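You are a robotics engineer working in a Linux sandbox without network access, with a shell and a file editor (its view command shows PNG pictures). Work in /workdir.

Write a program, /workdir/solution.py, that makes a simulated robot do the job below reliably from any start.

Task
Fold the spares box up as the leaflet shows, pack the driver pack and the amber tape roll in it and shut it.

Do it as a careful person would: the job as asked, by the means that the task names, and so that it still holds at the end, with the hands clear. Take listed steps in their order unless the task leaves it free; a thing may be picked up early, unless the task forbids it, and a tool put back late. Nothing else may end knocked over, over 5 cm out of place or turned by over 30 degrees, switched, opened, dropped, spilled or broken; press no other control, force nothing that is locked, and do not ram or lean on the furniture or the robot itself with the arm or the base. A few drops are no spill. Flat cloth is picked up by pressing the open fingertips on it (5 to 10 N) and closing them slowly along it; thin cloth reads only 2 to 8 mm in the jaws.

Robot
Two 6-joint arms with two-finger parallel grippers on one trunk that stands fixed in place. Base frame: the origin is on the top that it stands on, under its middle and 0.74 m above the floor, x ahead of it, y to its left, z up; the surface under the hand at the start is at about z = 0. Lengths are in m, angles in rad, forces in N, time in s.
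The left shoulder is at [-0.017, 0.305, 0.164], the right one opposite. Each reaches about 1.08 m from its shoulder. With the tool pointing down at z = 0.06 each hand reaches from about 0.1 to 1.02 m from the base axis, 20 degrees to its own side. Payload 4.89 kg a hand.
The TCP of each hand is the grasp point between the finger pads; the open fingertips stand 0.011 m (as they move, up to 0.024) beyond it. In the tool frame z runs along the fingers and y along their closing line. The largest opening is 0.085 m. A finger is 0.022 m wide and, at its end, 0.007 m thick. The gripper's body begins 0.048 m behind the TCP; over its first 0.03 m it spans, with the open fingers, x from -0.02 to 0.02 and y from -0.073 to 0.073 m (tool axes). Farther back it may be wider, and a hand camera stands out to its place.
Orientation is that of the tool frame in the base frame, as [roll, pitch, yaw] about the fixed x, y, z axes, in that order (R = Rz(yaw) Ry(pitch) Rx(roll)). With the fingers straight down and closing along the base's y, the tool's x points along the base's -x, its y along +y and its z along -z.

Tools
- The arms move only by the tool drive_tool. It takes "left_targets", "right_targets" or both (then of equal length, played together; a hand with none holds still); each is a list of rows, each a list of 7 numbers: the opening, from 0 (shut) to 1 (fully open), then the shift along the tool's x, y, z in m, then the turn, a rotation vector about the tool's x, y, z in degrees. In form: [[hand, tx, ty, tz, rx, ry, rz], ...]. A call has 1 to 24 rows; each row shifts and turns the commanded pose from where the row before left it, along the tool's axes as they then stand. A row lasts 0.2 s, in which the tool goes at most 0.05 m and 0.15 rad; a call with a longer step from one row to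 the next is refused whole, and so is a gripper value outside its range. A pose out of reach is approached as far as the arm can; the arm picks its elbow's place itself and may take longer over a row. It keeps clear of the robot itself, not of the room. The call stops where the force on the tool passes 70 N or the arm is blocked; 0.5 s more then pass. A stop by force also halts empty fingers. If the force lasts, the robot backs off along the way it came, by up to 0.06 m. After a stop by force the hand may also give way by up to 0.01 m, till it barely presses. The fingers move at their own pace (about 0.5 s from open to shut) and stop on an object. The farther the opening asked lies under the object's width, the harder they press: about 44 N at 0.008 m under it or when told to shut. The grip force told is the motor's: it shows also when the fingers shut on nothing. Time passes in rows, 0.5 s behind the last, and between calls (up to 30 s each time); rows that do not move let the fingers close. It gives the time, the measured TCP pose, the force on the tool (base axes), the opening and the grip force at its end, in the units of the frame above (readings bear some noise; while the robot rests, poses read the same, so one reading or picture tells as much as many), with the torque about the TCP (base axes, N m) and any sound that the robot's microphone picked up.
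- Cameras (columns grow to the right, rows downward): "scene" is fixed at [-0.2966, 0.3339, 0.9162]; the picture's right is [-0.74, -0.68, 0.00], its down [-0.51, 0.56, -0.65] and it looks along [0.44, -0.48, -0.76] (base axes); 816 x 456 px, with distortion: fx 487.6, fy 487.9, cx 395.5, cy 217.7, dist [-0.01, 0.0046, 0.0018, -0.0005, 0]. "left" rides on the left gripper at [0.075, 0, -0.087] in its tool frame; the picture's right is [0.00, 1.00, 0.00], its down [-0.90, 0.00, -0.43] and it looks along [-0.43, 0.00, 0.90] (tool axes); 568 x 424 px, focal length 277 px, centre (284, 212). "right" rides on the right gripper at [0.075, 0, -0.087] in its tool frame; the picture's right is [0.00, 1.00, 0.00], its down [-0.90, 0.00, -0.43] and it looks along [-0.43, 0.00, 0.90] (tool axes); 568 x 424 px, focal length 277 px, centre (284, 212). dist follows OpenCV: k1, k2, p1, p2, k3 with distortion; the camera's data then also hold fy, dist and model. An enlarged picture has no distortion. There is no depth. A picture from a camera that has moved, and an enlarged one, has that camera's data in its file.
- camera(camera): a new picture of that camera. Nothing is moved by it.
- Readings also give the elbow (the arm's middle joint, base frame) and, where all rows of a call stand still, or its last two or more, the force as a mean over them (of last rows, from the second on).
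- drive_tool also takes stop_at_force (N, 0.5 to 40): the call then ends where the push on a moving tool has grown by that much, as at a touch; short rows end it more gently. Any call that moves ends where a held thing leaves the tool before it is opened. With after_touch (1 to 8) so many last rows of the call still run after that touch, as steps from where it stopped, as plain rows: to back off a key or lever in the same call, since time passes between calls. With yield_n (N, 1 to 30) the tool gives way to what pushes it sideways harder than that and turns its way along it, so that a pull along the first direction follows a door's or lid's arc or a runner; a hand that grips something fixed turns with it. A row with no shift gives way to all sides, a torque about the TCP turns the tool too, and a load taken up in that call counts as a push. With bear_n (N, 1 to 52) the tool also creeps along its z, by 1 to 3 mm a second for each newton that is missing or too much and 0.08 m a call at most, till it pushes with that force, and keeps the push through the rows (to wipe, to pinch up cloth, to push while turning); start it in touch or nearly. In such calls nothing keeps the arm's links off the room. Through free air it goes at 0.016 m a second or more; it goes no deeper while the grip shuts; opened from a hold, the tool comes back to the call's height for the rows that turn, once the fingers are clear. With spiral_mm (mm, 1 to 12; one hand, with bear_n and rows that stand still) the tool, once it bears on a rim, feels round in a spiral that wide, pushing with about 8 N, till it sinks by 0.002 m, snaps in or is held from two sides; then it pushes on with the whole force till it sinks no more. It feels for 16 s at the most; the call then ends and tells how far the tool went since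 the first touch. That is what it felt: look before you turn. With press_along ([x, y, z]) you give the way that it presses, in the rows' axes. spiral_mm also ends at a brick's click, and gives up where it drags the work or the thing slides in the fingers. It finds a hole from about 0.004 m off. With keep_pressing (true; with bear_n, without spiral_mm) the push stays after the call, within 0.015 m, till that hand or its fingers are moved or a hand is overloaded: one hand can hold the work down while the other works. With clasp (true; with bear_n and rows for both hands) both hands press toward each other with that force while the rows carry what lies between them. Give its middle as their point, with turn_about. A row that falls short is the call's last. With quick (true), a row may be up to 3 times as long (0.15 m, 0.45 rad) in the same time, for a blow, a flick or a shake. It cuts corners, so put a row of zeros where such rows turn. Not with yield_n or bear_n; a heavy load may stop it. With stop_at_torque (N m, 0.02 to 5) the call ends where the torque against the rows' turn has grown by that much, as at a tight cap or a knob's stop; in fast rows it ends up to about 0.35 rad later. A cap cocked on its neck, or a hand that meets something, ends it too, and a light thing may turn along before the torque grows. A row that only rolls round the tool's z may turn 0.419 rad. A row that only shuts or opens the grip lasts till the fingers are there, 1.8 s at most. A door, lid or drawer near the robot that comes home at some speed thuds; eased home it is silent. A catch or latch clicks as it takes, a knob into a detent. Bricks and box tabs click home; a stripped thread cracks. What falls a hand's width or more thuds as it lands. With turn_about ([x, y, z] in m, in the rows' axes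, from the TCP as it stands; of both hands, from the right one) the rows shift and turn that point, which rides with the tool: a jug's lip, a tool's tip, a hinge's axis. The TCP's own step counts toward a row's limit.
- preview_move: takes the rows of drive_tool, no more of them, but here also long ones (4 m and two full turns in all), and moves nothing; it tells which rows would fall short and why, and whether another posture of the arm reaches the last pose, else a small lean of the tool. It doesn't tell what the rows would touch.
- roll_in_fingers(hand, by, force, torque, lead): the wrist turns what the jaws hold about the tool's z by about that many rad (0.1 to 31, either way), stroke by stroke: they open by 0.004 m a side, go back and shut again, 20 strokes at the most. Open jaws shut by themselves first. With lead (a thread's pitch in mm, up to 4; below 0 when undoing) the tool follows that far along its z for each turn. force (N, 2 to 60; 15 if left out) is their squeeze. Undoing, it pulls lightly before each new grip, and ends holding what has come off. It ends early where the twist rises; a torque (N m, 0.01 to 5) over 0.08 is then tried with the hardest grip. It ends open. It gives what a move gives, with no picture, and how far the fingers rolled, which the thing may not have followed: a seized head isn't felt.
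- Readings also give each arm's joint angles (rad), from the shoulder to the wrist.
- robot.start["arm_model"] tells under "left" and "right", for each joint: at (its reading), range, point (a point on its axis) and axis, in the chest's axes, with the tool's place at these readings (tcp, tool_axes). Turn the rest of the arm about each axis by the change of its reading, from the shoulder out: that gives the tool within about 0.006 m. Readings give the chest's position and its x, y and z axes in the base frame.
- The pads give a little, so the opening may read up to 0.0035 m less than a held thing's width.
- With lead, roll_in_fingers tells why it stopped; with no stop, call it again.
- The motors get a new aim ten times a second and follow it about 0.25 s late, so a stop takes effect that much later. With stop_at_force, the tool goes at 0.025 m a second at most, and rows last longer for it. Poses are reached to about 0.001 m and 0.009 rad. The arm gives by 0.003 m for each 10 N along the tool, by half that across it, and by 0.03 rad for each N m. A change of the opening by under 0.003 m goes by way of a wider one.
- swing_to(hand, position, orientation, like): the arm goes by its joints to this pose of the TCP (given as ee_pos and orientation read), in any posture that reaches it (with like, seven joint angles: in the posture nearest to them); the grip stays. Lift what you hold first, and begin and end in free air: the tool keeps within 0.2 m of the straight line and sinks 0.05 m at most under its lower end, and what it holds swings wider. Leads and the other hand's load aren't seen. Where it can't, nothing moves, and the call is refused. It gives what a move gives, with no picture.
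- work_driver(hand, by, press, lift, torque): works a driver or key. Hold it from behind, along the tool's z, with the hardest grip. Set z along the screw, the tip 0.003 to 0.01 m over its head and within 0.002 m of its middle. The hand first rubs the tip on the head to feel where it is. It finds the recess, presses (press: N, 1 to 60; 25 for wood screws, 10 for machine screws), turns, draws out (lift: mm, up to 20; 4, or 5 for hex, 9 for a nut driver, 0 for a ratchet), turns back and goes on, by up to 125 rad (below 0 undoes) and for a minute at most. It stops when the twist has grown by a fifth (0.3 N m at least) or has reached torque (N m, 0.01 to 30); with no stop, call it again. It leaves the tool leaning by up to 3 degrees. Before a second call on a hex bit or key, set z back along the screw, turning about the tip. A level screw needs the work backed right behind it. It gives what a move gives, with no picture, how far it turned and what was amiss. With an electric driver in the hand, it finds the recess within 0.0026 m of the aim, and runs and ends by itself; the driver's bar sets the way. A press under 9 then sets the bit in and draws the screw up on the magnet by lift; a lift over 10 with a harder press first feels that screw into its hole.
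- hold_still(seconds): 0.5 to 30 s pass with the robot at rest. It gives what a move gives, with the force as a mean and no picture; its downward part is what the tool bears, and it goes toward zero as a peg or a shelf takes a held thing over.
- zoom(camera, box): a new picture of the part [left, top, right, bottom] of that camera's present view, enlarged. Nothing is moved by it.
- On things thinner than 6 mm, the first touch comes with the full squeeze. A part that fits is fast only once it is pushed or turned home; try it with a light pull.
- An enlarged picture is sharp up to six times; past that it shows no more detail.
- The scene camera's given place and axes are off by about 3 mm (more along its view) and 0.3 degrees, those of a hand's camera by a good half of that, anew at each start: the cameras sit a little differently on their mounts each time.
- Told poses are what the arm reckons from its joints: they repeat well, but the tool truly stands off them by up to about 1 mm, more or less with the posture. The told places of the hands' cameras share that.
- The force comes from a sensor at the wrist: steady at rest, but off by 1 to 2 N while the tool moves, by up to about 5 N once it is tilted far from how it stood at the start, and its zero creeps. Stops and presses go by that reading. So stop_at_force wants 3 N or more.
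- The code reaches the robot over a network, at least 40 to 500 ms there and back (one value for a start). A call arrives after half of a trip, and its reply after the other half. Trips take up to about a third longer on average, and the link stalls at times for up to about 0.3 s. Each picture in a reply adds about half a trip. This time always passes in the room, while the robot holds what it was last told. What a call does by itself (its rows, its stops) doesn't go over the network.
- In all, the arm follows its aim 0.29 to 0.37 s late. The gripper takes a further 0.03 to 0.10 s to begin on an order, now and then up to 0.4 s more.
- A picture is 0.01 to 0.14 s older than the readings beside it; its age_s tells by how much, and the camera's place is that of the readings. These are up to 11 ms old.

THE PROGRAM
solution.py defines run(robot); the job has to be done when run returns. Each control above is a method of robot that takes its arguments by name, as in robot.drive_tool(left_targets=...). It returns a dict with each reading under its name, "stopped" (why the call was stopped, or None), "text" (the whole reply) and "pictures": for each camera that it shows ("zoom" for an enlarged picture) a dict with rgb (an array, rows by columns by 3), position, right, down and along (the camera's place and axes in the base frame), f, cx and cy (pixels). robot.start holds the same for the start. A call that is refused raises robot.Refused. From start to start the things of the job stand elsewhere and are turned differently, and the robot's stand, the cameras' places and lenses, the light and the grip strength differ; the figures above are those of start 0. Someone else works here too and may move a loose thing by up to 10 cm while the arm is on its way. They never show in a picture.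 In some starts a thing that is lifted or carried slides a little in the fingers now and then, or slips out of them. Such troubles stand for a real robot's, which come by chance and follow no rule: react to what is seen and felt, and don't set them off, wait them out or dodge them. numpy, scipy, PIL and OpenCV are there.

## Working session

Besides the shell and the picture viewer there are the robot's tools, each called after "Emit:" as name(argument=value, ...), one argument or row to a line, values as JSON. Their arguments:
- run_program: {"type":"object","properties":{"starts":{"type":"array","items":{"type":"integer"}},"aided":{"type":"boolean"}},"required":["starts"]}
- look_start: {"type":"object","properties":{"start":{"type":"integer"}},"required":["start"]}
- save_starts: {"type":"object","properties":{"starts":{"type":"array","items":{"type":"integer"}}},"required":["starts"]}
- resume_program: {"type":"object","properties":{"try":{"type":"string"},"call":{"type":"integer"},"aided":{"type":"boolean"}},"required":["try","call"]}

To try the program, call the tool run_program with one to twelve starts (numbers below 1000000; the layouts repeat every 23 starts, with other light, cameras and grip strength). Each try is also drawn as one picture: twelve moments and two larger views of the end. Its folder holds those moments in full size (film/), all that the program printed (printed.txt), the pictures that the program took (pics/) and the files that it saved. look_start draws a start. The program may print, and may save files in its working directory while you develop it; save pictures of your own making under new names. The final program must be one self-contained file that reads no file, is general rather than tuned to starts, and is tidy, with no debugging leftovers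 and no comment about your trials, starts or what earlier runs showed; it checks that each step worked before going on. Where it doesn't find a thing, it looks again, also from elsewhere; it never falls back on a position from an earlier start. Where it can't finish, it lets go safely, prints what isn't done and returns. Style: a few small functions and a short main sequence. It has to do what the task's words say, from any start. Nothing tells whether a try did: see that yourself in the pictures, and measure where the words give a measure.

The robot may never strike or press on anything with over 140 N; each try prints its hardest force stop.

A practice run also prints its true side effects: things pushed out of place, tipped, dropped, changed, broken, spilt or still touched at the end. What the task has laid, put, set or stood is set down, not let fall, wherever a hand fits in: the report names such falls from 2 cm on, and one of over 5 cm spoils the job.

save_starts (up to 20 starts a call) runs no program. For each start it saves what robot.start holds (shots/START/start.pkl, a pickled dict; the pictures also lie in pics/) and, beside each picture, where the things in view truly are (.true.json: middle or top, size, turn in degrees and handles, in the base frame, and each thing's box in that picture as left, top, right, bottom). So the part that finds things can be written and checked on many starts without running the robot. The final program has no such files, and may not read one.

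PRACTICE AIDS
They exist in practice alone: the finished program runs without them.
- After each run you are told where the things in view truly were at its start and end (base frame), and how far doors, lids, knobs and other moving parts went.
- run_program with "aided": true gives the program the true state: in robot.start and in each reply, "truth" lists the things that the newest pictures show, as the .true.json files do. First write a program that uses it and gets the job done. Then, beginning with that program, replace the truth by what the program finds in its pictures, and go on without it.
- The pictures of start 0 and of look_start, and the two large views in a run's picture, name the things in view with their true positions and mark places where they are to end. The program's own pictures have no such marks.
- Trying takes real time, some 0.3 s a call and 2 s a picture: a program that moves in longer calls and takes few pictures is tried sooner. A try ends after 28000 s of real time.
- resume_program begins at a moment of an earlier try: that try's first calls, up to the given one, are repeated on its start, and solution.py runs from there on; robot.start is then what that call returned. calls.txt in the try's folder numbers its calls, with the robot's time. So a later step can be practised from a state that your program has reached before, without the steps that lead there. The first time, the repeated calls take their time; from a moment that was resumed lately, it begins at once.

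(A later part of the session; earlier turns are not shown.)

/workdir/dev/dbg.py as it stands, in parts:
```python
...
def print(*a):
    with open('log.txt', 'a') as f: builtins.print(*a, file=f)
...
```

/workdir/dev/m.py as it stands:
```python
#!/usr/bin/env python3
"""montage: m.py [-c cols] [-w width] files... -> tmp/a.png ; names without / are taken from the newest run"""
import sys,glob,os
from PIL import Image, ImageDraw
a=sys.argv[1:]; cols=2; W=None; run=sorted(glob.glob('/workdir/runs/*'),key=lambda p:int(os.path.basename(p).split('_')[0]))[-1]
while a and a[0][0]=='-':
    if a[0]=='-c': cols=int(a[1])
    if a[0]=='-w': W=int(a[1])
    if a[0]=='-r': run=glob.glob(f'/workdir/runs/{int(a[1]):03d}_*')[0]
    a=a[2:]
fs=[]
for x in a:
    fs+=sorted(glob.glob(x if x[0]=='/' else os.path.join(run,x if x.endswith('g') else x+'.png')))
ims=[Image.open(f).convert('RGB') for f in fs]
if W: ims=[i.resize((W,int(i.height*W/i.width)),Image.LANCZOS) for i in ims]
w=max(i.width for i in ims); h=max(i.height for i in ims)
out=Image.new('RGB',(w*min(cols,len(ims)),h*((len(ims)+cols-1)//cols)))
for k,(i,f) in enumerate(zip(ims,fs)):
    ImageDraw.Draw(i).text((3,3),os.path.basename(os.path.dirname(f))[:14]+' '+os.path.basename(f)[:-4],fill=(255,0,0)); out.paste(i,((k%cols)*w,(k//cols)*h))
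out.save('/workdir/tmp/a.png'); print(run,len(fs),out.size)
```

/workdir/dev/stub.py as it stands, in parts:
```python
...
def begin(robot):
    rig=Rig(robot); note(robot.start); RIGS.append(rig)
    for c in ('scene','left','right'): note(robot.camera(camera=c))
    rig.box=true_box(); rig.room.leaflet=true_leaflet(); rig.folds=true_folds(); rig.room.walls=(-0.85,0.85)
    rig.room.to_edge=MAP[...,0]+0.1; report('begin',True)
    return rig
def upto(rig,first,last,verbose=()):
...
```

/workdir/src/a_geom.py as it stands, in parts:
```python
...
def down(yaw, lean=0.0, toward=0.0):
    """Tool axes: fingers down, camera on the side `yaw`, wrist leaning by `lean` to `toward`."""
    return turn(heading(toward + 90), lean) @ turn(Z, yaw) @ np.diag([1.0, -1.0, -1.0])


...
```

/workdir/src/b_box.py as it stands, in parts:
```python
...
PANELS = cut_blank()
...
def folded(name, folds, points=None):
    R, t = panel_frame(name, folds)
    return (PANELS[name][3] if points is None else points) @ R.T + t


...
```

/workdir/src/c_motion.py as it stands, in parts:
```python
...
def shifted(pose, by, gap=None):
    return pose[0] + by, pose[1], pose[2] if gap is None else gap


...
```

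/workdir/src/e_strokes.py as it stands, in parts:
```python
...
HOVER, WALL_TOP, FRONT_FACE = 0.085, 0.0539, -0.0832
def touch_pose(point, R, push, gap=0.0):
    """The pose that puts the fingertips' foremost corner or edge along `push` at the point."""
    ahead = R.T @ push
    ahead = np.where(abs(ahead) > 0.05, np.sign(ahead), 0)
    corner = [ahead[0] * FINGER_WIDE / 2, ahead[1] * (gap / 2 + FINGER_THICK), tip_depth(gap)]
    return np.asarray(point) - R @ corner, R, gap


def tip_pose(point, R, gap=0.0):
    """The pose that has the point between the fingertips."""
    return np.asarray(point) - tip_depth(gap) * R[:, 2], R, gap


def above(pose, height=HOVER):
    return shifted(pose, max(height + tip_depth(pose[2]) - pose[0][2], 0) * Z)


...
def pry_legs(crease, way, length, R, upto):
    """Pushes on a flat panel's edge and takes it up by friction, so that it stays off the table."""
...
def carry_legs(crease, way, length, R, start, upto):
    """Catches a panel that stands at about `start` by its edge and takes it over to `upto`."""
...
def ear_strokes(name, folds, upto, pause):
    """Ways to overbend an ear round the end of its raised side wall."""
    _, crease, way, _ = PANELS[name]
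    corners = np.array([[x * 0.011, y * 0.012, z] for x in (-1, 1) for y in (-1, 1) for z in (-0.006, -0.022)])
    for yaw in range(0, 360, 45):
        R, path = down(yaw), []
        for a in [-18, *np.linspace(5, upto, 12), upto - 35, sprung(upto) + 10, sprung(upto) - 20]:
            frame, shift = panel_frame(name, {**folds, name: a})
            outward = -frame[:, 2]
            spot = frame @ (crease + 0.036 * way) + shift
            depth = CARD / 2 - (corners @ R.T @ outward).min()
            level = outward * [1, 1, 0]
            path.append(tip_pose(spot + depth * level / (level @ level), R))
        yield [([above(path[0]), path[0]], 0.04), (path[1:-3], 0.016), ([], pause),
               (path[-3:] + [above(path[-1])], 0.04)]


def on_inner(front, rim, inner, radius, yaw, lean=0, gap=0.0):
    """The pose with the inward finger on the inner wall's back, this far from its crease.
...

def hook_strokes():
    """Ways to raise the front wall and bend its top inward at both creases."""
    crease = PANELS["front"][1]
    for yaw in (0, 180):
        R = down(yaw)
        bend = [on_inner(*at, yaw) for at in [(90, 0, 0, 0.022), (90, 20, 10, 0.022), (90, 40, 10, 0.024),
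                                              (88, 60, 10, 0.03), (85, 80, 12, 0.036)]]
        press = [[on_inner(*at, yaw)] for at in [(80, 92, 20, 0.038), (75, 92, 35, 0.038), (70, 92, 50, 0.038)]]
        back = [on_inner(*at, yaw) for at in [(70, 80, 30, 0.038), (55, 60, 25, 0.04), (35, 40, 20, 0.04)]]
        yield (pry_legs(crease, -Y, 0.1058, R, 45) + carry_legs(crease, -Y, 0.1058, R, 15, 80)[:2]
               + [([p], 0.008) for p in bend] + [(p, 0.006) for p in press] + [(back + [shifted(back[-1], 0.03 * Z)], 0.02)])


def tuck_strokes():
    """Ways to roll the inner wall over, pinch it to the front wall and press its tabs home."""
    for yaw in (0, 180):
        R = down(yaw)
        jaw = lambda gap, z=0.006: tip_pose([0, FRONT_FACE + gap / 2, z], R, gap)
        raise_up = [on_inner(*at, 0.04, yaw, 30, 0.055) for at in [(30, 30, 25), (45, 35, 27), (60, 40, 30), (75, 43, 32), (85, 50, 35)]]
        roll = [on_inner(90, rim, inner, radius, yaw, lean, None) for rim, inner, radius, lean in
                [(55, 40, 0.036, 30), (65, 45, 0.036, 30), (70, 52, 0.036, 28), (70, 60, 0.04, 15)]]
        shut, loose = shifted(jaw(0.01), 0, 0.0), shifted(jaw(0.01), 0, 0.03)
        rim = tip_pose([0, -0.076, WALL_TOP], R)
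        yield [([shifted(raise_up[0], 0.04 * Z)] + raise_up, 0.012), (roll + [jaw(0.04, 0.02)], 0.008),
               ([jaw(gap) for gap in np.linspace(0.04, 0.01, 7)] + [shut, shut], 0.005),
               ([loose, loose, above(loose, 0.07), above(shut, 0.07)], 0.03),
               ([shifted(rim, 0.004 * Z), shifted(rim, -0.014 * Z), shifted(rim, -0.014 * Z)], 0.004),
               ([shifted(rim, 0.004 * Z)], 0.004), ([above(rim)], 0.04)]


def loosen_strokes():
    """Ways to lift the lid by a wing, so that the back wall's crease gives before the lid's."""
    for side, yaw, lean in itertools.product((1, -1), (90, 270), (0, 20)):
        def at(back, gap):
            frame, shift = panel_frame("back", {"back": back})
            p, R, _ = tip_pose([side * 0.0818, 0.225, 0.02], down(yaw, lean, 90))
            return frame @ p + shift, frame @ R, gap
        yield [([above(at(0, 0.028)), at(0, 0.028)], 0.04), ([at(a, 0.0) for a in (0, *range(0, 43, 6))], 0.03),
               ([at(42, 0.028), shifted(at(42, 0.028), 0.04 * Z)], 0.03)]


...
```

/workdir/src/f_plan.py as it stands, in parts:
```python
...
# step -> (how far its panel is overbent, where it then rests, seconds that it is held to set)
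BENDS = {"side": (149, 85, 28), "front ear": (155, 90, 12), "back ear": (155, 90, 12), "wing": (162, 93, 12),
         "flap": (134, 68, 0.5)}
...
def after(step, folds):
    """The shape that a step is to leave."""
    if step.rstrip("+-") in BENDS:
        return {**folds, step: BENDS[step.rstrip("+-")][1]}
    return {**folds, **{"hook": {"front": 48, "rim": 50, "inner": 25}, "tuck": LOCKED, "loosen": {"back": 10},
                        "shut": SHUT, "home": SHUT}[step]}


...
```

Emit:
run_program(
  starts=[4],
  aided=true,
)

```text
start 4: the program ran to its end; ended at 318 s after 158 calls; force stops 0; side effects: none; picture: runs/047_start4/film.png
truly, at the start (base frame, m): spares box middle [0.248, -0.04, 0.002], turned 160.0 degrees; spares box inside top [0.248, -0.042, 0.003], turned 160.0 degrees; amber tape roll middle [0.004, 0.179, 0.008], turned 50.0 degrees; box leaflet middle [0.564, -0.037, 0.133], turned -85.0 degrees; spares box left front ear middle [0.39, 0.022, 0.002], turned to -0.0 degrees (shut 90.0, open 0.0); spares box left side middle [0.354, -0.079, 0.002], turned to 0.0 degrees (shut 90.0, open 0.0); spares box left back ear middle [0.317, -0.179, 0.002], turned to 0.0 degrees (shut 90.0, open 0.0); spares box front wall middle [0.285, 0.06, 0.002], turned to -0.0 degrees (shut 90.0, open 0.0); spares box wall top middle [0.295, 0.087, 0.002], turned to -0.0 degrees (shut 90.0, open 0.0); spares box inner wall middle [0.305, 0.114, 0.002], turned to -0.0 degrees (shut 90.0, open 0.0); spares box left lid wing middle [0.271, -0.275, 0.002], turned to 0.0 degrees (shut 90.0, open 0.0); spares box back wall middle [0.211, -0.141, 0.002], turned to -0.0 degrees (shut 90.0, open 0.0)
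truly, at the end (base frame, m): spares box middle [0.251, -0.042, 0.002], turned 161.0 degrees; driver pack middle [0.224, 0.221, 0.009], turned 68.0 degrees; spares box inside top [0.25, -0.044, 0.003], turned 161.0 degrees; amber tape roll middle [0.004, 0.179, 0.008], turned 50.0 degrees; spares box inner wall middle [0.278, 0.039, 0.07], turned to 1.6 degrees (shut 90.0, open 0.0); spares box wall top middle [0.284, 0.057, 0.049], turned to 68.4 degrees (shut 90.0, open 0.0); spares box right front ear middle [0.209, 0.05, 0.036], turned to 98.6 degrees (shut 90.0, open 0.0); spares box left front ear middle [0.34, 0.005, 0.036], turned to 98.6 degrees (shut 90.0, open 0.0); spares box front wall middle [0.281, 0.047, 0.024], turned to 60.6 degrees (shut 90.0, open 0.0); spares box right back ear middle [0.159, -0.094, 0.036], turned to 90.4 degrees (shut 90.0, open 0.0); spares box right lid wing middle [0.086, -0.211, 0.002], turned to 0.0 degrees (shut 90.0, open 0.0); spares box lid middle [0.183, -0.24, 0.002], turned to 0.0 degrees (shut 90.0, open 0.0); spares box right side middle [0.159, -0.011, 0.025], turned to 67.5 degrees (shut 90.0, open 0.0); spares box left side middle [0.341, -0.073, 0.025], turned to 68.4 degrees (shut 90.0, open 0.0); spares box back wall middle [0.216, -0.144, 0.002], turned to -0.0 degrees (shut 90.0, open 0.0); spares box left back ear middle [0.291, -0.139, 0.036], turned to 89.5 degrees (shut 90.0, open 0.0)
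truly, parts that move: spares box left front ear turns from 90 (shut) to 0 (open) degrees: -0 at the start, -14.8 to 170.7 on the way, 98.6 at the end; spares box left side turns from 90 (shut) to 0 (open) degrees: 0 at the start, 0 to 141.7 on the way, 68.4 at the end; spares box left back ear turns from 90 (shut) to 0 (open) degrees: 0 at the start, -14.8 to 151.4 on the way, 89.5 at the end; spares box front wall turns from 90 (shut) to 0 (open) degrees: -0 at the start, -1 to 109.3 on the way, 60.6 at the end; spares box wall top turns from 90 (shut) to 0 (open) degrees: -0 at the start, -0 to 131.7 on the way, 68.4 at the end; spares box inner wall turns from 90 (shut) to 0 (open) degrees: -0 at the start, -0 to 14.1 on the way, 1.6 at the end; spares box left lid wing turns from 90 (shut) to 0 (open) degrees: 0 at the start, 0 to 0 on the way, 0 at the end; spares box back wall turns from 90 (shut) to 0 (open) degrees: -0 at the start, -0.4 to 2.5 on the way, -0 at the end
```

```bash
cd /workdir; dev/l
```

```text
## /workdir/runs/047_start4
   <begin> 0.248 -0.04 160.0  S-=0 FE-=-0 BE-=0 FR=-0 RIM=-0 IN=-0 BK=-0 W-=0
   <look t=10> 0.248 -0.04 160.0  
## side-
   <look t=72> 0.247 -0.04 160.0  S-=84
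## side+
   <look t=130> 0.249 -0.041 161.0  
## front ear-
   <look t=163> 0.247 -0.041 162.0  S-=78 S+=83 FE-=91 RIM=1 IN=1
## front ear+
   <look t=196> 0.25 -0.042 161.0  S+=76 FE+=91
## back ear-
   <look t=229> 0.25 -0.042 161.0  S-=74 BE-=90
## back ear+
   <look t=263> 0.25 -0.042 161.0  BE+=91
## hook
[r1] t=274 R e=-0.5,1.0,-0.5 F=-0.1,-0.1,0.7
   <> 0.25 -0.042 161.0  
[r2] t=277 R e=-0.2,0.6,9.5 F=4.3,7.5,31.7
   <> 0.25 -0.042 161.0  
[l3] t=278 L e=1.0,-0.3,0.5 F=-0.1,-1.0,0.1
   <> 0.25 -0.042 161.0  
[l4] t=287 L e=-0.3,-1.5,1.0 F=0.4,-5.2,1.3
   <> 0.25 -0.042 161.0  FR=28 RIM=20 IN=14
[l5] t=289 L e=0.3,-0.0,0.3 F=-0.4,-0.4,-0.8
   <> 0.25 -0.042 161.0  FR=8 RIM=6 IN=1
[l6] t=290 L e=0.9,-0.5,0.7 F=-0.1,-1.0,0.3
   <> 0.25 -0.042 161.0  
[l7] t=295 L e=-0.0,-0.7,0.6 F=-0.3,-2.3,0.4
   <> 0.25 -0.042 161.0 2 FR=70 RIM=14 IN=8 BK=2
[l8] t=296 L e=0.2,-0.8,1.0 F=-0.4,-2.3,1.0
   <> 0.25 -0.042 161.0  FR=83 RIM=11 IN=5 BK=-0
[l9] t=298 L e=0.2,-0.4,0.8 F=1.0,-3.0,0.8
   <> 0.25 -0.042 161.0  FE-=99 FE+=100 FR=93 RIM=12
[l10] t=299 L e=-0.2,-0.9,1.3 F=0.5,-5.1,1.9
   <> 0.25 -0.042 161.0 2 S-=72 S+=75 FE-=129 FE+=135 FR=99 RIM=18 IN=8 BK=2
[l11] t=301 L e=-0.3,-2.0,2.0 F=1.3,-7.2,3.1
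   <> 0.25 -0.042 161.0 2 S-=70 S+=71 FE-=148 FE+=151 FR=104 RIM=23 IN=10
[l12] t=302 L e=-0.8,-1.2,2.8 F=0.4,-6.4,4.7
   <> 0.25 -0.042 161.0  S-=67 S+=67 FE-=151 FR=106 RIM=44 BK=-0
[l13] t=304 L e=-1.0,-0.3,4.5 F=0.3,-4.6,9.5
   <> 0.25 -0.042 161.0  S-=64 S+=64 FE-=158 FE+=158 FR=109 RIM=69 IN=7
[l14] t=305 L e=-1.2,1.5,5.4 F=1.2,3.9,10.8
   <> 0.25 -0.042 161.0  FE-=167 FE+=167 FR=106 RIM=99 IN=5
[l15] t=307 L e=-1.0,2.5,8.5 F=2.6,3.4,18.5
   <> 0.251 -0.042 161.0  S-=67 S+=66 FE-=171 FE+=170 FR=99 RIM=132 IN=1
[l16] t=310 L e=0.1,-0.7,1.0 F=-0.3,-1.0,-0.6
   <> 0.251 -0.042 161.0  S-=68 FE-=99 FE+=99 FR=61 RIM=68
[r17] t=312 R e=-0.7,0.4,-0.3 F=0.3,0.4,-0.4
   <> 0.251 -0.042 161.0  
[r18] t=314 R e=-0.4,0.9,0.1 F=-0.4,0.2,0.5
   <> 0.251 -0.042 161.0  S+=68
   <look t=317> 0.251 -0.042 161.0  
```

```bash
cd /workdir && cat > dev/t2.py <<'E'
def run(robot):
    rig=begin(robot)
    upto(rig,'tuck','tuck',['tuck'])
E
dev/b stub t2 zz; awk '$2>261 && $2<265' runs/047_start4/calls.txt
```

```text
109 261.4 s drive_tool
110 263.2 s drive_tool
111 263.4 s camera
112 263.6 s camera
```

Emit:
resume_program(
  try="047_start4",
  call=158,
  aided=true,
)

```text
start 4: the program ran to its end; ended at 385 s after 47 calls; force stops 0; side effects: none; picture: runs/048_start4/film.png
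truly, at the start (base frame, m): spares box middle [0.248, -0.04, 0.002], turned 160.0 degrees; spares box inside top [0.248, -0.042, 0.003], turned 160.0 degrees; amber tape roll middle [0.004, 0.179, 0.008], turned 50.0 degrees; box leaflet middle [0.564, -0.037, 0.133], turned -85.0 degrees; spares box left front ear middle [0.39, 0.022, 0.002], turned to -0.0 degrees (shut 90.0, open 0.0); spares box left side middle [0.354, -0.079, 0.002], turned to 0.0 degrees (shut 90.0, open 0.0); spares box left back ear middle [0.317, -0.179, 0.002], turned to 0.0 degrees (shut 90.0, open 0.0); spares box front wall middle [0.285, 0.06, 0.002], turned to -0.0 degrees (shut 90.0, open 0.0); spares box wall top middle [0.295, 0.087, 0.002], turned to -0.0 degrees (shut 90.0, open 0.0); spares box inner wall middle [0.305, 0.114, 0.002], turned to -0.0 degrees (shut 90.0, open 0.0); spares box left lid wing middle [0.271, -0.275, 0.002], turned to 0.0 degrees (shut 90.0, open 0.0); spares box back wall middle [0.211, -0.141, 0.002], turned to -0.0 degrees (shut 90.0, open 0.0)
truly, at the end (base frame, m): spares box middle [0.251, -0.042, 0.002], turned 161.0 degrees; driver pack middle [0.224, 0.221, 0.009], turned 68.0 degrees; spares box inside top [0.25, -0.044, 0.003], turned 161.0 degrees; amber tape roll middle [0.004, 0.179, 0.008], turned 50.0 degrees; spares box inner wall middle [0.278, 0.038, 0.07], turned to 3.3 degrees (shut 90.0, open 0.0); spares box wall top middle [0.285, 0.056, 0.049], turned to 68.5 degrees (shut 90.0, open 0.0); spares box front wall middle [0.281, 0.047, 0.024], turned to 60.7 degrees (shut 90.0, open 0.0); spares box right front ear middle [0.218, 0.047, 0.03], turned to 98.5 degrees (shut 90.0, open 0.0); spares box left front ear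 middle [0.331, 0.008, 0.029], turned to 98.4 degrees (shut 90.0, open 0.0); spares box right back ear middle [0.168, -0.096, 0.03], turned to 90.2 degrees (shut 90.0, open 0.0); spares box right lid wing middle [0.085, -0.21, 0.002], turned to 0.1 degrees (shut 90.0, open 0.0); spares box right side middle [0.166, -0.013, 0.027], turned to 83.9 degrees (shut 90.0, open 0.0); spares box left side middle [0.335, -0.071, 0.027], turned to 85.0 degrees (shut 90.0, open 0.0); spares box lid middle [0.183, -0.24, 0.002], turned to -0.0 degrees (shut 90.0, open 0.0); spares box back wall middle [0.216, -0.144, 0.002], turned to 0.0 degrees (shut 90.0, open 0.0); spares box left back ear middle [0.282, -0.136, 0.029], turned to 89.4 degrees (shut 90.0, open 0.0)
truly, parts that move: spares box left front ear turns from 90 (shut) to 0 (open) degrees: -0 at the start, -14.8 to 170.7 on the way, 98.4 at the end; spares box left side turns from 90 (shut) to 0 (open) degrees: 0 at the start, 0 to 141.7 on the way, 85 at the end; spares box left back ear turns from 90 (shut) to 0 (open) degrees: 0 at the start, -14.8 to 151.4 on the way, 89.4 at the end; spares box front wall turns from 90 (shut) to 0 (open) degrees: -0 at the start, -1 to 109.3 on the way, 60.7 at the end; spares box wall top turns from 90 (shut) to 0 (open) degrees: -0 at the start, -0 to 131.7 on the way, 68.5 at the end; spares box inner wall turns from 90 (shut) to 0 (open) degrees: -0 at the start, -0 to 14.1 on the way, 3.3 at the end; spares box left lid wing turns from 90 (shut) to 0 (open) degrees: 0 at the start, 0 to 0.1 on the way, 0.1 at the end; spares box back wall turns from 90 (shut) to 0 (open) degrees: -0 at the start, -0.4 to 2.5 on the way, 0 at the end
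```

```bash
cd /workdir && cat > dev/l <<'E'
#!/bin/bash
n=${1:-1}
for d in $(ls -d /workdir/runs/* | sort -t/ -k4 -n | tail -$n); do echo "## $d"; grep -v "^left_\|^right_\|^chest" $d/log.txt | cut -c1-220 | sed -z 's/\n   <>/ |/g'; done
E
dev/l
```

```text
## /workdir/runs/048_start4
   <begin> 0.251 -0.042 161.0  S-=68 S+=68 FE-=99 FE+=99 BE-=90 BE+=90 FR=61 RIM=68 IN=2 BK=-0 LID=0 W+=0 FL=0
## tuck
[r1] t=324 R e=0.5,-0.5,0.3 F=0.1,0.0,0.2 | 0.251 -0.042 161.0  
[r2] t=326 R e=0.4,-0.2,9.6 F=3.7,6.8,28.3 | 0.251 -0.042 161.0  
[l3] t=330 L e=-0.2,-1.0,0.4 F=-1.6,-1.2,1.0 | 0.251 -0.042 161.0  S-=74 S+=74 FE-=121 FE+=122 FR=89 RIM=73
[l4] t=337 L e=-0.9,2.0,5.3 F=-1.2,-2.2,17.5 | 0.252 -0.041 161.0  S-=90 S+=92 FE+=116 RIM=89 IN=8
[l5] t=360 L e=-0.2,2.3,3.2 F=1.1,8.3,10.9 | 0.252 -0.04 161.0  FE+=89 FR=80 RIM=92 IN=14
[l6] t=370 L e=0.3,0.0,0.7 F=-0.4,-0.8,0.1 | 0.252 -0.04 161.0  S-=85 S+=84 FE+=95 FR=67 RIM=77 IN=4
[l7] t=373 L e=-0.1,1.1,14.2 F=8.9,-4.3,37.5 | 0.252 -0.04 161.0  S-=89 S+=89 FE+=104 FR=65 RIM=97 IN=11
[l8] t=376 L e=-0.0,0.2,0.5 F=-0.1,-0.6,1.1 | 0.252 -0.04 161.0  S-=85 S+=84 FE+=99 RIM=95 IN=6
[l9] t=377 L e=0.6,-0.1,0.9 F=-0.2,-1.0,0.1 | 0.252 -0.04 161.0  FR=62 RIM=70 IN=3
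[r10] t=379 R e=-0.3,0.1,-1.0 F=-0.1,0.1,-0.1 | 0.251 -0.042 161.0  
[r11] t=381 R e=0.0,0.2,-0.7 F=-0.3,0.8,-0.8 | 0.251 -0.042 161.0  FE-=98
   <look t=384> 0.251 -0.042 161.0  FR=61 RIM=68
```

```bash
cd /workdir && ls runs/00[4-7]*/ runs/00[4-7]*/pics | grep -i 'png\|:' | head -60 | tr '\n' ' '
```

```text
runs/004_start2/: film.png z0.png z1.png z2.png z3.png runs/004_start2/pics: 000_left.png 000_right.png 000_scene.png 001_zoom.png 002_zoom.png 003_zoom.png 004_zoom.png runs/005_start4/: film.png l1.png r1.png s1.png runs/005_start4/pics: 000_left.png 000_right.png 000_scene.png 002_left.png 003_right.png 018_scene.png runs/006_start4/: film.png l0.png l1.png l2.png s1.png runs/006_start4/pics: 000_left.png 000_right.png 000_scene.png 013_left.png 016_left.png 018_left.png 020_left.png 022_left.png 025_left.png 026_left.png 028_left.png 030_left.png 033_left.png 035_left.png 037_left.png 040_left.png 042_left.png 045_left.png 047_left.png 050_left.png 051_left.png 054_left.png 057_left.png 060_left.png 061_scene.png runs/007_start4/: film.png 
```

```bash
cd /workdir && dev/m.py -r 4 -c 1 -w 1000 z0
```

```text
/workdir/runs/004_start2 1 (1000, 555)
```

View /workdir/tmp/a.png

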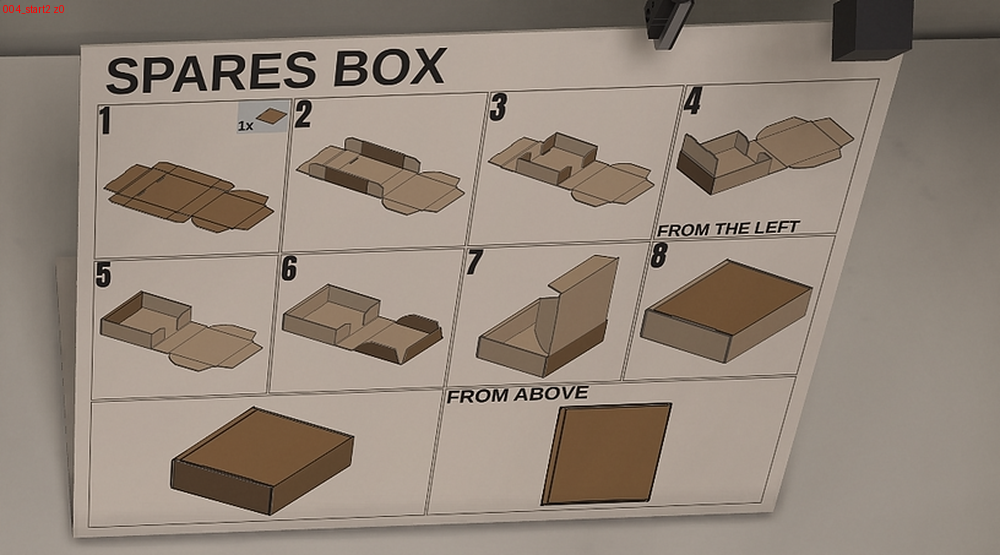

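```bash
cd /workdir && python3 - <<'E'
s=open('src/e_strokes.py').read()
old=s[s.index('def hook_strokes'):s.index('def tuck_strokes')]
new='''def hook_strokes():
    """Ways to raise the front wall, take it by its end and bend its two top creases."""
    crease, length = PANELS["front"][1], 0.1058
    for yaw in (0, 180):
        def by_end(front, rim, inner, gap=0.0, radius=0.028):
            point = folded("inner", {"front": front, "rim": rim, "inner": inner}, PANELS["inner"][1] - radius * Y)
            return shifted(tip_pose(point, down(yaw, max(front + rim + inner - 90, -25), 90)), 0, gap)

        R = down(yaw)
        over = [shifted(by_end(38, 6, 1, 0.05), 0.045 * Z - 0.02 * Y), by_end(38, 6, 1, 0.05), by_end(65, 8, 2, 0.03)]
        bend = [by_end(*at) for at in [(65, 8, 2), (65, 8, 2), (55, 8, 30), (35, 8, 60), (20, 45, 45), (8, 85, 25), (5, 105, 12)]]
        back = [by_end(20, 60, 20), by_end(20, 60, 20, 0.04), by_end(20, 60, 20, 0.04), by_end(20, 60, 20, 0.04, 0.07)]
        yield (pry_legs(crease, -Y, length, R, 45) + carry_legs(crease, -Y, length, R, 15, 85)
               + [(over, 0.02), (bend[:4], 0.01), (bend[4:], 0.01), ([], 8), (back, 0.02)])


'''
s=s.replace(old,new)
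s=s.replace('''        yield [([above(path[0]), path[0]], 0.04), (path[1:-3], 0.016), ([], pause),
               (path[-3:] + [above(path[-1])], 0.04)]''','''        inward = -np.sign(crease[0]) * X
        beside, square = (touch_pose(0.8 * crease * Y + 0.04 * Z - out * inward, R, inward) for out in (0.115, 0.0875))
        yield [([above(path[0]), path[0]], 0.04), (path[1:-3], 0.016), ([], pause),
               (path[-3:] + [above(path[-1]), above(beside), beside], 0.04), ([square, square], 0.012), ([beside, above(beside)], 0.04)]''')
s=s.replace('"""Ways to overbend an ear round the end of its raised side wall."""','"""Ways to overbend an ear round the end of its side wall, and to set that upright again."""')
s=s.replace("for at in [(30, 30, 25), (45, 35, 27), (60, 40, 30), (75, 43, 32), (85, 50, 35)]]","for at in [(8, 45, 15), (25, 50, 20), (45, 52, 22), (65, 55, 22), (85, 58, 25)]]")
s=s.replace("[([shifted(raise_up[0], 0.04 * Z)] + raise_up, 0.012)","[([shifted(raise_up[0], 0.05 * Z)] + raise_up, 0.012)")
s=s.replace("[(55, 40, 0.036, 30), (65, 45, 0.036, 30), (70, 52, 0.036, 28), (70, 60, 0.04, 15)]]","[(68, 28, 0.036, 30), (78, 32, 0.036, 30), (84, 38, 0.036, 28), (85, 47, 0.04, 15)]]")
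open('src/e_strokes.py','w').write(s)
s=open('src/f_plan.py').read()
s=s.replace('"front ear": (155, 90, 12)','"front ear": (143, 82, 12)').replace('{"front": 48, "rim": 50, "inner": 25}','{"front": 20, "rim": 60, "inner": 20}')
open('src/f_plan.py','w').write(s)
E
cat >> dev/stub.py <<'E'
def spy(robot):
    d=robot.drive_tool
    def drive_tool(**k):
        r=d(**k)
        if r['stopped'] or 'heard' in r['text']: print('    !', (r['stopped'] or '')[:70], *[l for l in r['text'].split('\n') if 'heard' in l])
        return r
    robot.drive_tool=drive_tool
_begin=begin
def begin(robot): spy(robot); return _begin(robot)
E
cat > dev/t2.py <<'E'
def run(robot):
    rig=begin(robot)
    upto(rig,'front ear-','tuck',['hook','tuck'])
E
dev/b stub t2 zz; awk '$2>128 && $2<132' runs/047_start4/calls.txt
```

```text
46 129.6 s drive_tool
47 129.7 s camera
48 130.1 s camera
49 131.8 s drive_tool
```

Emit:
resume_program(
  try="047_start4",
  call=48,
  aided=true,
)

```text
start 4: the program ran to its end; ended at 380 s after 145 calls; force stops 0; side effects: spares box front is still touched; spares box roll is still touched; spares box inner is still touched; picture: runs/049_start4/film.png
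truly, at the start (base frame, m): spares box middle [0.248, -0.04, 0.002], turned 160.0 degrees; spares box inside top [0.248, -0.042, 0.003], turned 160.0 degrees; amber tape roll middle [0.004, 0.179, 0.008], turned 50.0 degrees; box leaflet middle [0.564, -0.037, 0.133], turned -85.0 degrees; spares box left front ear middle [0.39, 0.022, 0.002], turned to -0.0 degrees (shut 90.0, open 0.0); spares box left side middle [0.354, -0.079, 0.002], turned to 0.0 degrees (shut 90.0, open 0.0); spares box left back ear middle [0.317, -0.179, 0.002], turned to 0.0 degrees (shut 90.0, open 0.0); spares box front wall middle [0.285, 0.06, 0.002], turned to -0.0 degrees (shut 90.0, open 0.0); spares box wall top middle [0.295, 0.087, 0.002], turned to -0.0 degrees (shut 90.0, open 0.0); spares box inner wall middle [0.305, 0.114, 0.002], turned to -0.0 degrees (shut 90.0, open 0.0); spares box left lid wing middle [0.271, -0.275, 0.002], turned to 0.0 degrees (shut 90.0, open 0.0); spares box back wall middle [0.211, -0.141, 0.002], turned to -0.0 degrees (shut 90.0, open 0.0)
truly, at the end (base frame, m): spares box middle [0.258, -0.023, 0.169], turned 162.0 degrees; driver pack middle [0.224, 0.221, 0.009], turned 68.0 degrees; spares box inside top [0.257, -0.025, 0.169], turned 162.0 degrees; amber tape roll middle [0.004, 0.179, 0.008], turned 50.0 degrees; spares box front wall middle [0.28, 0.047, 0.243], turned to 32.6 degrees (shut 90.0, open 0.0); spares box inner wall middle [0.276, 0.034, 0.267], turned to 122.7 degrees (shut 90.0, open 0.0); spares box wall top middle [0.283, 0.056, 0.27], turned to 1.8 degrees (shut 90.0, open 0.0); spares box right front ear middle [0.218, 0.041, 0.239], turned to 84.6 degrees (shut 90.0, open 0.0); spares box left side middle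 [0.335, -0.065, 0.19], turned to 89.4 degrees (shut 90.0, open 0.0); spares box right side middle [0.17, -0.011, 0.189], turned to 89.4 degrees (shut 90.0, open 0.0); spares box left back ear middle [0.289, -0.117, 0.141], turned to 86.0 degrees (shut 90.0, open 0.0); spares box right back ear middle [0.178, -0.08, 0.141], turned to 88.4 degrees (shut 90.0, open 0.0); spares box back wall middle [0.231, -0.106, 0.107], turned to 7.8 degrees (shut 90.0, open 0.0); spares box left lid wing middle [0.299, -0.225, 0.057], turned to 0.1 degrees (shut 90.0, open 0.0); spares box lid middle [0.203, -0.191, 0.058], turned to 1.4 degrees (shut 90.0, open 0.0); spares box right lid wing middle [0.106, -0.162, 0.056], turned to 0.2 degrees (shut 90.0, open 0.0)
truly, parts that move: spares box left front ear turns from 90 (shut) to 0 (open) degrees: -0 at the start, -14.8 to 139.5 on the way, 84.6 at the end; spares box left side turns from 90 (shut) to 0 (open) degrees: 0 at the start, 0 to 141.7 on the way, 89.4 at the end; spares box left back ear turns from 90 (shut) to 0 (open) degrees: 0 at the start, -14.8 to 146.3 on the way, 86 at the end; spares box front wall turns from 90 (shut) to 0 (open) degrees: -0 at the start, -1.4 to 82.7 on the way, 32.6 at the end; spares box wall top turns from 90 (shut) to 0 (open) degrees: -0 at the start, -0 to 16.2 on the way, 1.8 at the end; spares box inner wall turns from 90 (shut) to 0 (open) degrees: -0 at the start, -0 to 122.7 on the way, 122.7 at the end; spares box left lid wing turns from 90 (shut) to 0 (open) degrees: 0 at the start, 0 to 0.1 on the way, 0.1 at the end; spares box back wall turns from 90 (shut) to 0 (open) degrees: -0 at the start, -0.4 to 23 on the way, 7.8 at the end
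```

```bash
cd /workdir && dev/l | uniq -c | cut -c7-
```

```text
1 ## /workdir/runs/049_start4
1    <begin> 0.249 -0.041 161.0  S-=84 S+=83 FE-=0 FE+=-0 BE-=0 BE+=-0 FR=0 RIM=-0 IN=-0 BK=0 LID=-0 W-=0 W+=0
1 ## front ear-
1    <look t=167> 0.246 -0.04 162.0  FE-=83 RIM=1 IN=1
1 ## front ear+
1    <look t=204> 0.249 -0.042 161.0  FE+=83
1 ## back ear-
1    <look t=241> 0.25 -0.042 161.0  BE-=87
1 ## back ear+
1    <look t=278> 0.25 -0.042 161.0  BE+=89
1 ## hook
1 [r1] t=291 R e=0.7,0.9,-0.3 F=-0.2,0.5,1.4 | 0.25 -0.042 161.0  
1 [r2] t=293 R e=0.1,0.7,7.4 F=5.1,5.5,28.6 | 0.25 -0.042 161.0  
1 [l3] t=295 L e=0.7,-0.8,1.3 F=-0.2,-0.6,0.8 | 0.25 -0.042 161.0  
1 [l4] t=303 L e=0.1,-2.6,1.3 F=-0.6,-6.0,2.3 | 0.25 -0.043 161.0  FR=31 RIM=15 IN=13
1 [l5] t=305 L e=1.3,-1.5,1.5 F=-0.3,-0.5,-0.2 | 0.25 -0.043 161.0  FR=10 RIM=2 IN=1
1 [l6] t=307 L e=1.3,-1.9,1.2 F=0.2,-0.7,0.4 | 0.25 -0.043 161.0  
1 [l7] t=312 L e=0.1,-1.0,0.8 F=-1.2,-2.4,0.3 | 0.25 -0.043 161.0 1 S-=83 FE-=87 FE+=87 FR=78 RIM=10 IN=8
1 [l8] t=315 L e=1.1,-1.4,0.9 F=-0.3,-0.5,-0.1 | 0.25 -0.043 161.0  S+=82 FE+=83 FR=37 RIM=3 IN=1
1 [l9] t=318 L e=0.5,-1.3,0.8 F=-0.6,-1.5,0.0 | 0.25 -0.043 161.0 1 FE-=83 FR=57 RIM=4
1 [l10] t=321 L e=0.1,-0.1,1.0 F=-1.0,3.9,0.7 | 0.251 -0.043 161.0  FR=35 RIM=16 IN=50
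1 [l11] t=323 L e=-0.1,-4.7,2.3 F=1.4,-14.8,7.4 | 0.251 -0.043 161.0  FR=14 IN=96
1 [l12] t=332 L e=-0.1,-4.5,2.2 F=1.4,-13.0,6.7 | 0.251 -0.043 161.0  RIM=13 IN=99
1 [l13] t=335 L e=0.8,-1.7,1.2 F=0.1,-1.0,0.1 | 0.251 -0.043 161.0  FR=25 RIM=5 IN=58
1 [r14] t=337 R e=0.2,0.8,-0.3 F=-0.0,1.4,1.1 | 0.251 -0.043 161.0  
1 [r15] t=339 R e=0.2,1.4,-0.2 F=1.1,0.6,0.6 | 0.251 -0.043 161.0  
1    <look t=343> 0.251 -0.043 161.0  
1 ## tuck
1 [r1] t=349 R e=0.6,0.7,-0.4 F=0.2,1.0,2.6 | 0.251 -0.043 161.0  
1 [r2] t=351 R e=0.5,0.8,9.3 F=8.1,6.9,39.2 | 0.251 -0.043 161.0  
1 [l3] t=356 L e=-0.4,-1.3,0.6 F=-0.3,-4.0,0.8 | 0.251 -0.043 161.0  S-=81 S+=81 FE-=87 FE+=87 FR=77
1 [l4] t=359 L e=-0.5,-0.7,0.6 F=-0.9,0.3,0.6 | 0.251 -0.043 161.0 1 S-=84 S+=84 FE-=98 FE+=102 FR=83 RIM=2 IN=105 BK=1
1 [l5] t=362 L e=-1.2,5.8,3.0 F=-1.0,23.6,4.4 | 0.254 -0.038 162.0  S-=86 S+=86 FE-=88 FE+=88 FR=81 RIM=6 IN=112 BK=-0
1 [l6] t=365 L e=0.5,2.4,-2.5 F=-1.4,13.4,-7.7 | 0.252 -0.04 162.0 19 S-=88 S+=88 FE-=86 FE+=86 FR=51 BK=16 LID=4
1 [l7] t=368 L e=-0.1,-2.2,1.3 F=-0.3,-3.4,1.8 | 0.253 -0.037 162.0 11 S-=91 S+=91 FE-=111 FE+=112 FR=62 RIM=1 IN=118 BK=11 LID=1
1 [l8] t=370 L e=-0.2,1.1,-0.6 F=-2.4,6.5,-4.1 | 0.253 -0.039 162.0 16 FE-=88 FE+=88 FR=56 BK=16
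1 [l9] t=372 L e=0.1,2.0,-1.8 F=-1.4,10.5,-7.8 | 0.251 -0.043 162.0 25 S+=90 FE-=86 FE+=86 FR=38 RIM=5 BK=23 LID=3
1 [r10] t=374 R e=0.4,0.8,-0.7 F=-0.1,0.8,1.8 | 0.253 -0.038 162.0 26 FE-=97 FE+=97 FR=41 RIM=4 IN=120 BK=19 LID=7
1 [r11] t=376 R e=0.5,1.7,0.1 F=0.2,0.5,1.7 | 0.253 -0.038 162.0 26 FE-=98 FE+=98
1    <look t=379> 0.258 -0.023 162.0 38 S-=89 FE-=85 FE+=85 FR=33 RIM=2 IN=123 BK=8 LID=1
```

```bash
cd /workdir && python3 - <<'E'
s=open('src/e_strokes.py').read()
old=s[s.index('def hook_strokes'):s.index('def loosen_strokes')]
new='''def hook_strokes():
    """Ways to raise the front wall, straddle the lower of its two top creases and kink that one."""
    crease, length = PANELS["front"][1], 0.1058
    for yaw in (0, 180):
        def astride(front, lean, gap, past=0.01):
            R = down(yaw, lean, 90)
            return tip_pose(folded("rim", {"front": front}, PANELS["rim"][1]) + past * R[:, 2], R, gap)

        over = [astride(30, -25, 0.06, -0.075), astride(25, -25, 0.06, -0.03), astride(65, -20, 0.04, -0.02),
                astride(68, -20, 0.025)]
        kink = [astride(front, lean, 0.011) for front, lean in [(68, -20), (60, -5), (50, 10)]]
        bend = [astride(front, lean, 0.011, -0.015) for front, lean in [(45, 10), (25, 20), (12, 32)]]
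        back = [astride(20, -5, 0.03, past) for past in (-0.015, -0.075)]
        yield (pry_legs(crease, -Y, length, down(yaw), 35) + carry_legs(crease, -Y, length, down(yaw), 12, 85)
               + [(over, 0.02), (kink, 0.008), (bend, 0.01), ([], 8), (back, 0.02)])


def tuck_strokes():
    """Ways to roll the inner wall over, pinch it to the front wall and press its tabs home."""
    for yaw in (0, 180):
        R = down(yaw)
        jaw = lambda gap, z=0.006: tip_pose([0, FRONT_FACE + gap / 2, z], R, gap)
        raise_up = [on_inner(*at, 0.036, yaw, 30, 0.055) for at in [(5, 40, 0), (25, 50, 3), (45, 55, 5), (65, 58, 5), (85, 62, 5)]]
        roll = [on_inner(90, rim, inner, 0.033, yaw, lean, None) for rim, inner, lean in
                [(80, 6, 30), (90, 10, 30), (92, 25, 30), (92, 40, 26), (90, 55, 18), (90, 65, 8)]]
        shut, loose = shifted(jaw(0.01), 0, 0.0), shifted(jaw(0.01), 0, 0.03)
        rim = tip_pose([0, -0.076, WALL_TOP], R)
        yield [([shifted(raise_up[0], 0.05 * Z)] + raise_up, 0.012), *[([p], 0.008) for p in roll],
               ([jaw(gap) for gap in np.linspace(0.026, 0.01, 4)] + [shut, shut], 0.005),
               ([loose, loose, above(loose, 0.07), above(shut, 0.07)], 0.03),
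               ([shifted(rim, 0.004 * Z), shifted(rim, -0.014 * Z), shifted(rim, -0.014 * Z)], 0.004),
               ([shifted(rim, 0.004 * Z)], 0.004), ([above(rim)], 0.04)]


'''
s=s.replace(old,new)
open('src/e_strokes.py','w').write(s)
s=open('src/f_plan.py').read()
s=s.replace('{"front": 20, "rim": 60, "inner": 20}','{"front": 25, "rim": 55, "inner": 2}')
open('src/f_plan.py','w').write(s)
E
cat > dev/t2.py <<'E'
def run(robot):
    rig=begin(robot)
    upto(rig,'hook','tuck',['hook','tuck'])
E
dev/b stub t2 zz; awk '$2>277 && $2<280' runs/049_start4/calls.txt
```

```text
121 278.4 s drive_tool
122 278.6 s camera
123 278.8 s camera
```

Emit:
resume_program(
  try="049_start4",
  call=123,
  aided=true,
)

```text
start 4: the program ran to its end; ended at 385 s after 83 calls; force stops 0; side effects: none; picture: runs/050_start4/film.png
truly, at the start (base frame, m): spares box middle [0.248, -0.04, 0.002], turned 160.0 degrees; spares box inside top [0.248, -0.042, 0.003], turned 160.0 degrees; amber tape roll middle [0.004, 0.179, 0.008], turned 50.0 degrees; box leaflet middle [0.564, -0.037, 0.133], turned -85.0 degrees; spares box left front ear middle [0.39, 0.022, 0.002], turned to -0.0 degrees (shut 90.0, open 0.0); spares box left side middle [0.354, -0.079, 0.002], turned to 0.0 degrees (shut 90.0, open 0.0); spares box left back ear middle [0.317, -0.179, 0.002], turned to 0.0 degrees (shut 90.0, open 0.0); spares box front wall middle [0.285, 0.06, 0.002], turned to -0.0 degrees (shut 90.0, open 0.0); spares box wall top middle [0.295, 0.087, 0.002], turned to -0.0 degrees (shut 90.0, open 0.0); spares box inner wall middle [0.305, 0.114, 0.002], turned to -0.0 degrees (shut 90.0, open 0.0); spares box left lid wing middle [0.271, -0.275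, 0.002], turned to 0.0 degrees (shut 90.0, open 0.0); spares box back wall middle [0.211, -0.141, 0.002], turned to -0.0 degrees (shut 90.0, open 0.0)
truly, at the end (base frame, m): spares box middle [0.25, -0.042, 0.002], turned 161.0 degrees; driver pack middle [0.224, 0.221, 0.009], turned 68.0 degrees; spares box inside top [0.25, -0.044, 0.003], turned 161.0 degrees; amber tape roll middle [0.004, 0.179, 0.008], turned 50.0 degrees; spares box right front ear middle [0.219, 0.055, 0.03], turned to 82.8 degrees (shut 90.0, open 0.0); spares box left front ear middle [0.333, 0.017, 0.03], turned to 82.5 degrees (shut 90.0, open 0.0); spares box left back ear middle [0.282, -0.137, 0.03], turned to 86.4 degrees (shut 90.0, open 0.0); spares box front wall middle [0.285, 0.06, 0.002], turned to 1.5 degrees (shut 90.0, open 0.0); spares box wall top middle [0.294, 0.087, 0.003], turned to 6.9 degrees (shut 90.0, open 0.0); spares box left side middle [0.335, -0.07, 0.027], turned to 84.8 degrees (shut 90.0, open 0.0); spares box right side middle [0.166, -0.014, 0.027], turned to 83.7 degrees (shut 90.0, open 0.0); spares box left lid wing middle [0.279, -0.276, 0.002], turned to 0.0 degrees (shut 90.0, open 0.0); spares box inner wall middle [0.303, 0.114, 0.007], turned to -1.1 degrees (shut 90.0, open 0.0); spares box lid middle [0.184, -0.24, 0.002], turned to 0.0 degrees (shut 90.0, open 0.0); spares box back wall middle [0.216, -0.144, 0.002], turned to -0.0 degrees (shut 90.0, open 0.0); spares box right back ear middle [0.168, -0.097, 0.03], turned to 88.7 degrees (shut 90.0, open 0.0)
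truly, parts that move: spares box left front ear turns from 90 (shut) to 0 (open) degrees: -0 at the start, -0 to 139.5 on the way, 82.5 at the end; spares box left side turns from 90 (shut) to 0 (open) degrees: 0 at the start, 0 to 91.7 on the way, 84.8 at the end; spares box left back ear turns from 90 (shut) to 0 (open) degrees: 0 at the start, 0 to 146.3 on the way, 86.4 at the end; spares box front wall turns from 90 (shut) to 0 (open) degrees: -0 at the start, -1.4 to 16.3 on the way, 1.5 at the end; spares box wall top turns from 90 (shut) to 0 (open) degrees: -0 at the start, -0 to 21.4 on the way, 6.9 at the end; spares box inner wall turns from 90 (shut) to 0 (open) degrees: -0 at the start, -1.1 to 14.3 on the way, -1.1 at the end; spares box left lid wing turns from 90 (shut) to 0 (open) degrees: 0 at the start, 0 to 0 on the way, 0 at the end; spares box back wall turns from 90 (shut) to 0 (open) degrees: -0 at the start, -0.4 to 0.3 on the way, -0 at the end
```

```bash
cd /workdir && dev/l | uniq -c | cut -c7-
```

```text
1 ## /workdir/runs/050_start4
1    <begin> 0.25 -0.042 161.0  S-=85 S+=84 FE-=83 FE+=83 BE-=87 BE+=89 FR=0 RIM=1 IN=1 BK=0 LID=-0 W+=0
1 ## hook
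1 [r1] t=291 R e=-0.2,0.4,0.5 F=-0.5,-0.3,-1.0 | 0.25 -0.042 161.0  
1 [r2] t=293 R e=-0.0,-0.0,9.3 F=0.9,7.4,27.2 | 0.25 -0.042 161.0  
1 [l3] t=295 L e=-0.3,-0.4,0.1 F=-0.9,-0.7,0.3 | 0.25 -0.042 161.0  
1 [l4] t=302 L e=-1.0,-1.6,-0.7 F=-1.6,-5.2,0.4 | 0.25 -0.042 161.0  FR=16 RIM=21 IN=14
1 [l5] t=304 L e=-0.0,-0.0,-1.0 F=-0.1,-1.0,-0.3 | 0.25 -0.042 162.0  FR=1 RIM=7 IN=1
1 [l6] t=306 L e=-0.3,-0.3,-1.0 F=0.1,-0.9,0.7 | 0.25 -0.042 162.0  
1 [l7] t=310 L e=0.3,-0.4,-0.2 F=-0.3,-1.3,-0.8 | 0.25 -0.042 161.0  IN=-1
1 [l8] t=313 L e=-0.1,0.3,-0.5 F=-0.7,-0.4,-0.7 | 0.25 -0.042 161.0  
1 [l9] t=316 L e=0.1,0.0,-0.2 F=-0.6,-0.8,-0.2 | 0.25 -0.042 161.0  
1 [l10] t=319 L e=-0.5,0.5,-0.4 F=0.0,-0.4,-0.1 | 0.25 -0.042 161.0  
1 [l11] t=321 L e=0.2,0.1,-0.5 F=0.9,-1.0,1.3 | 0.25 -0.042 161.0  
1 [l12] t=330 L e=0.0,0.3,-0.3 F=0.8,-1.2,1.2 | 0.25 -0.042 161.0  
1 [l13] t=333 L e=0.1,-0.0,0.0 F=-0.6,-0.3,-0.4 | 0.25 -0.042 161.0  
1 [r14] t=335 R e=-0.1,0.1,-0.0 F=-0.9,0.0,-1.6 | 0.25 -0.042 161.0  
1 [r15] t=337 R e=0.2,0.9,0.3 F=-0.2,0.3,-1.5 | 0.25 -0.042 161.0  
1    <look t=341> 0.25 -0.042 161.0  
1 ## tuck
1 [r1] t=347 R e=0.3,0.6,0.2 F=-0.4,0.7,2.5 | 0.25 -0.042 161.0  
1 [r2] t=349 R e=-0.7,0.3,9.2 F=6.0,4.1,33.8 | 0.25 -0.042 161.0  
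1 [l3] t=354 L e=0.1,-0.1,-0.9 F=-1.1,-0.4,-0.5 | 0.25 -0.042 161.0  
1 [l4] t=356 L e=0.4,0.2,-0.5 F=-0.9,-0.3,0.3 | 0.25 -0.042 161.0  
1 [l5] t=358 L e=0.3,0.1,-0.8 F=-0.6,0.2,0.0 | 0.25 -0.042 161.0  
1 [l6] t=359 L e=-0.0,-0.0,-1.0 F=-1.0,-0.0,0.1 | 0.25 -0.042 161.0  
1 [l7] t=361 L e=0.0,0.0,-1.0 F=-0.9,0.0,-0.6 | 0.25 -0.042 161.0  
1 [l8] t=363 L e=0.1,-0.4,-0.6 F=-1.1,-0.5,-0.4 | 0.25 -0.042 161.0  
1 [l9] t=364 L e=-0.3,-0.4,-1.0 F=-0.5,-0.6,-0.6 | 0.25 -0.042 161.0  
1 [l10] t=368 L e=0.0,0.4,-0.3 F=-0.3,-0.7,-0.3 | 0.25 -0.042 161.0  
1 [l11] t=371 L e=0.1,-0.7,-0.6 F=0.0,-0.7,-0.4 | 0.25 -0.042 161.0  
1 [l12] t=374 L e=0.6,-0.4,-1.0 F=-0.6,-0.8,0.0 | 0.251 -0.042 161.0  
1 [l13] t=376 L e=0.4,-0.1,-0.2 F=-0.3,-0.9,-0.1 | 0.251 -0.042 161.0  
1 [l14] t=377 L e=0.9,-0.4,-0.4 F=-0.5,-0.3,0.0 | 0.251 -0.042 161.0  
1 [r15] t=380 R e=-0.1,1.1,-0.1 F=0.3,1.3,2.3 | 0.25 -0.042 161.0  
1 [r16] t=381 R e=0.2,0.8,0.5 F=-0.9,0.3,2.2 | 0.25 -0.042 161.0  
1    <look t=385> 0.25 -0.042 161.0  
```

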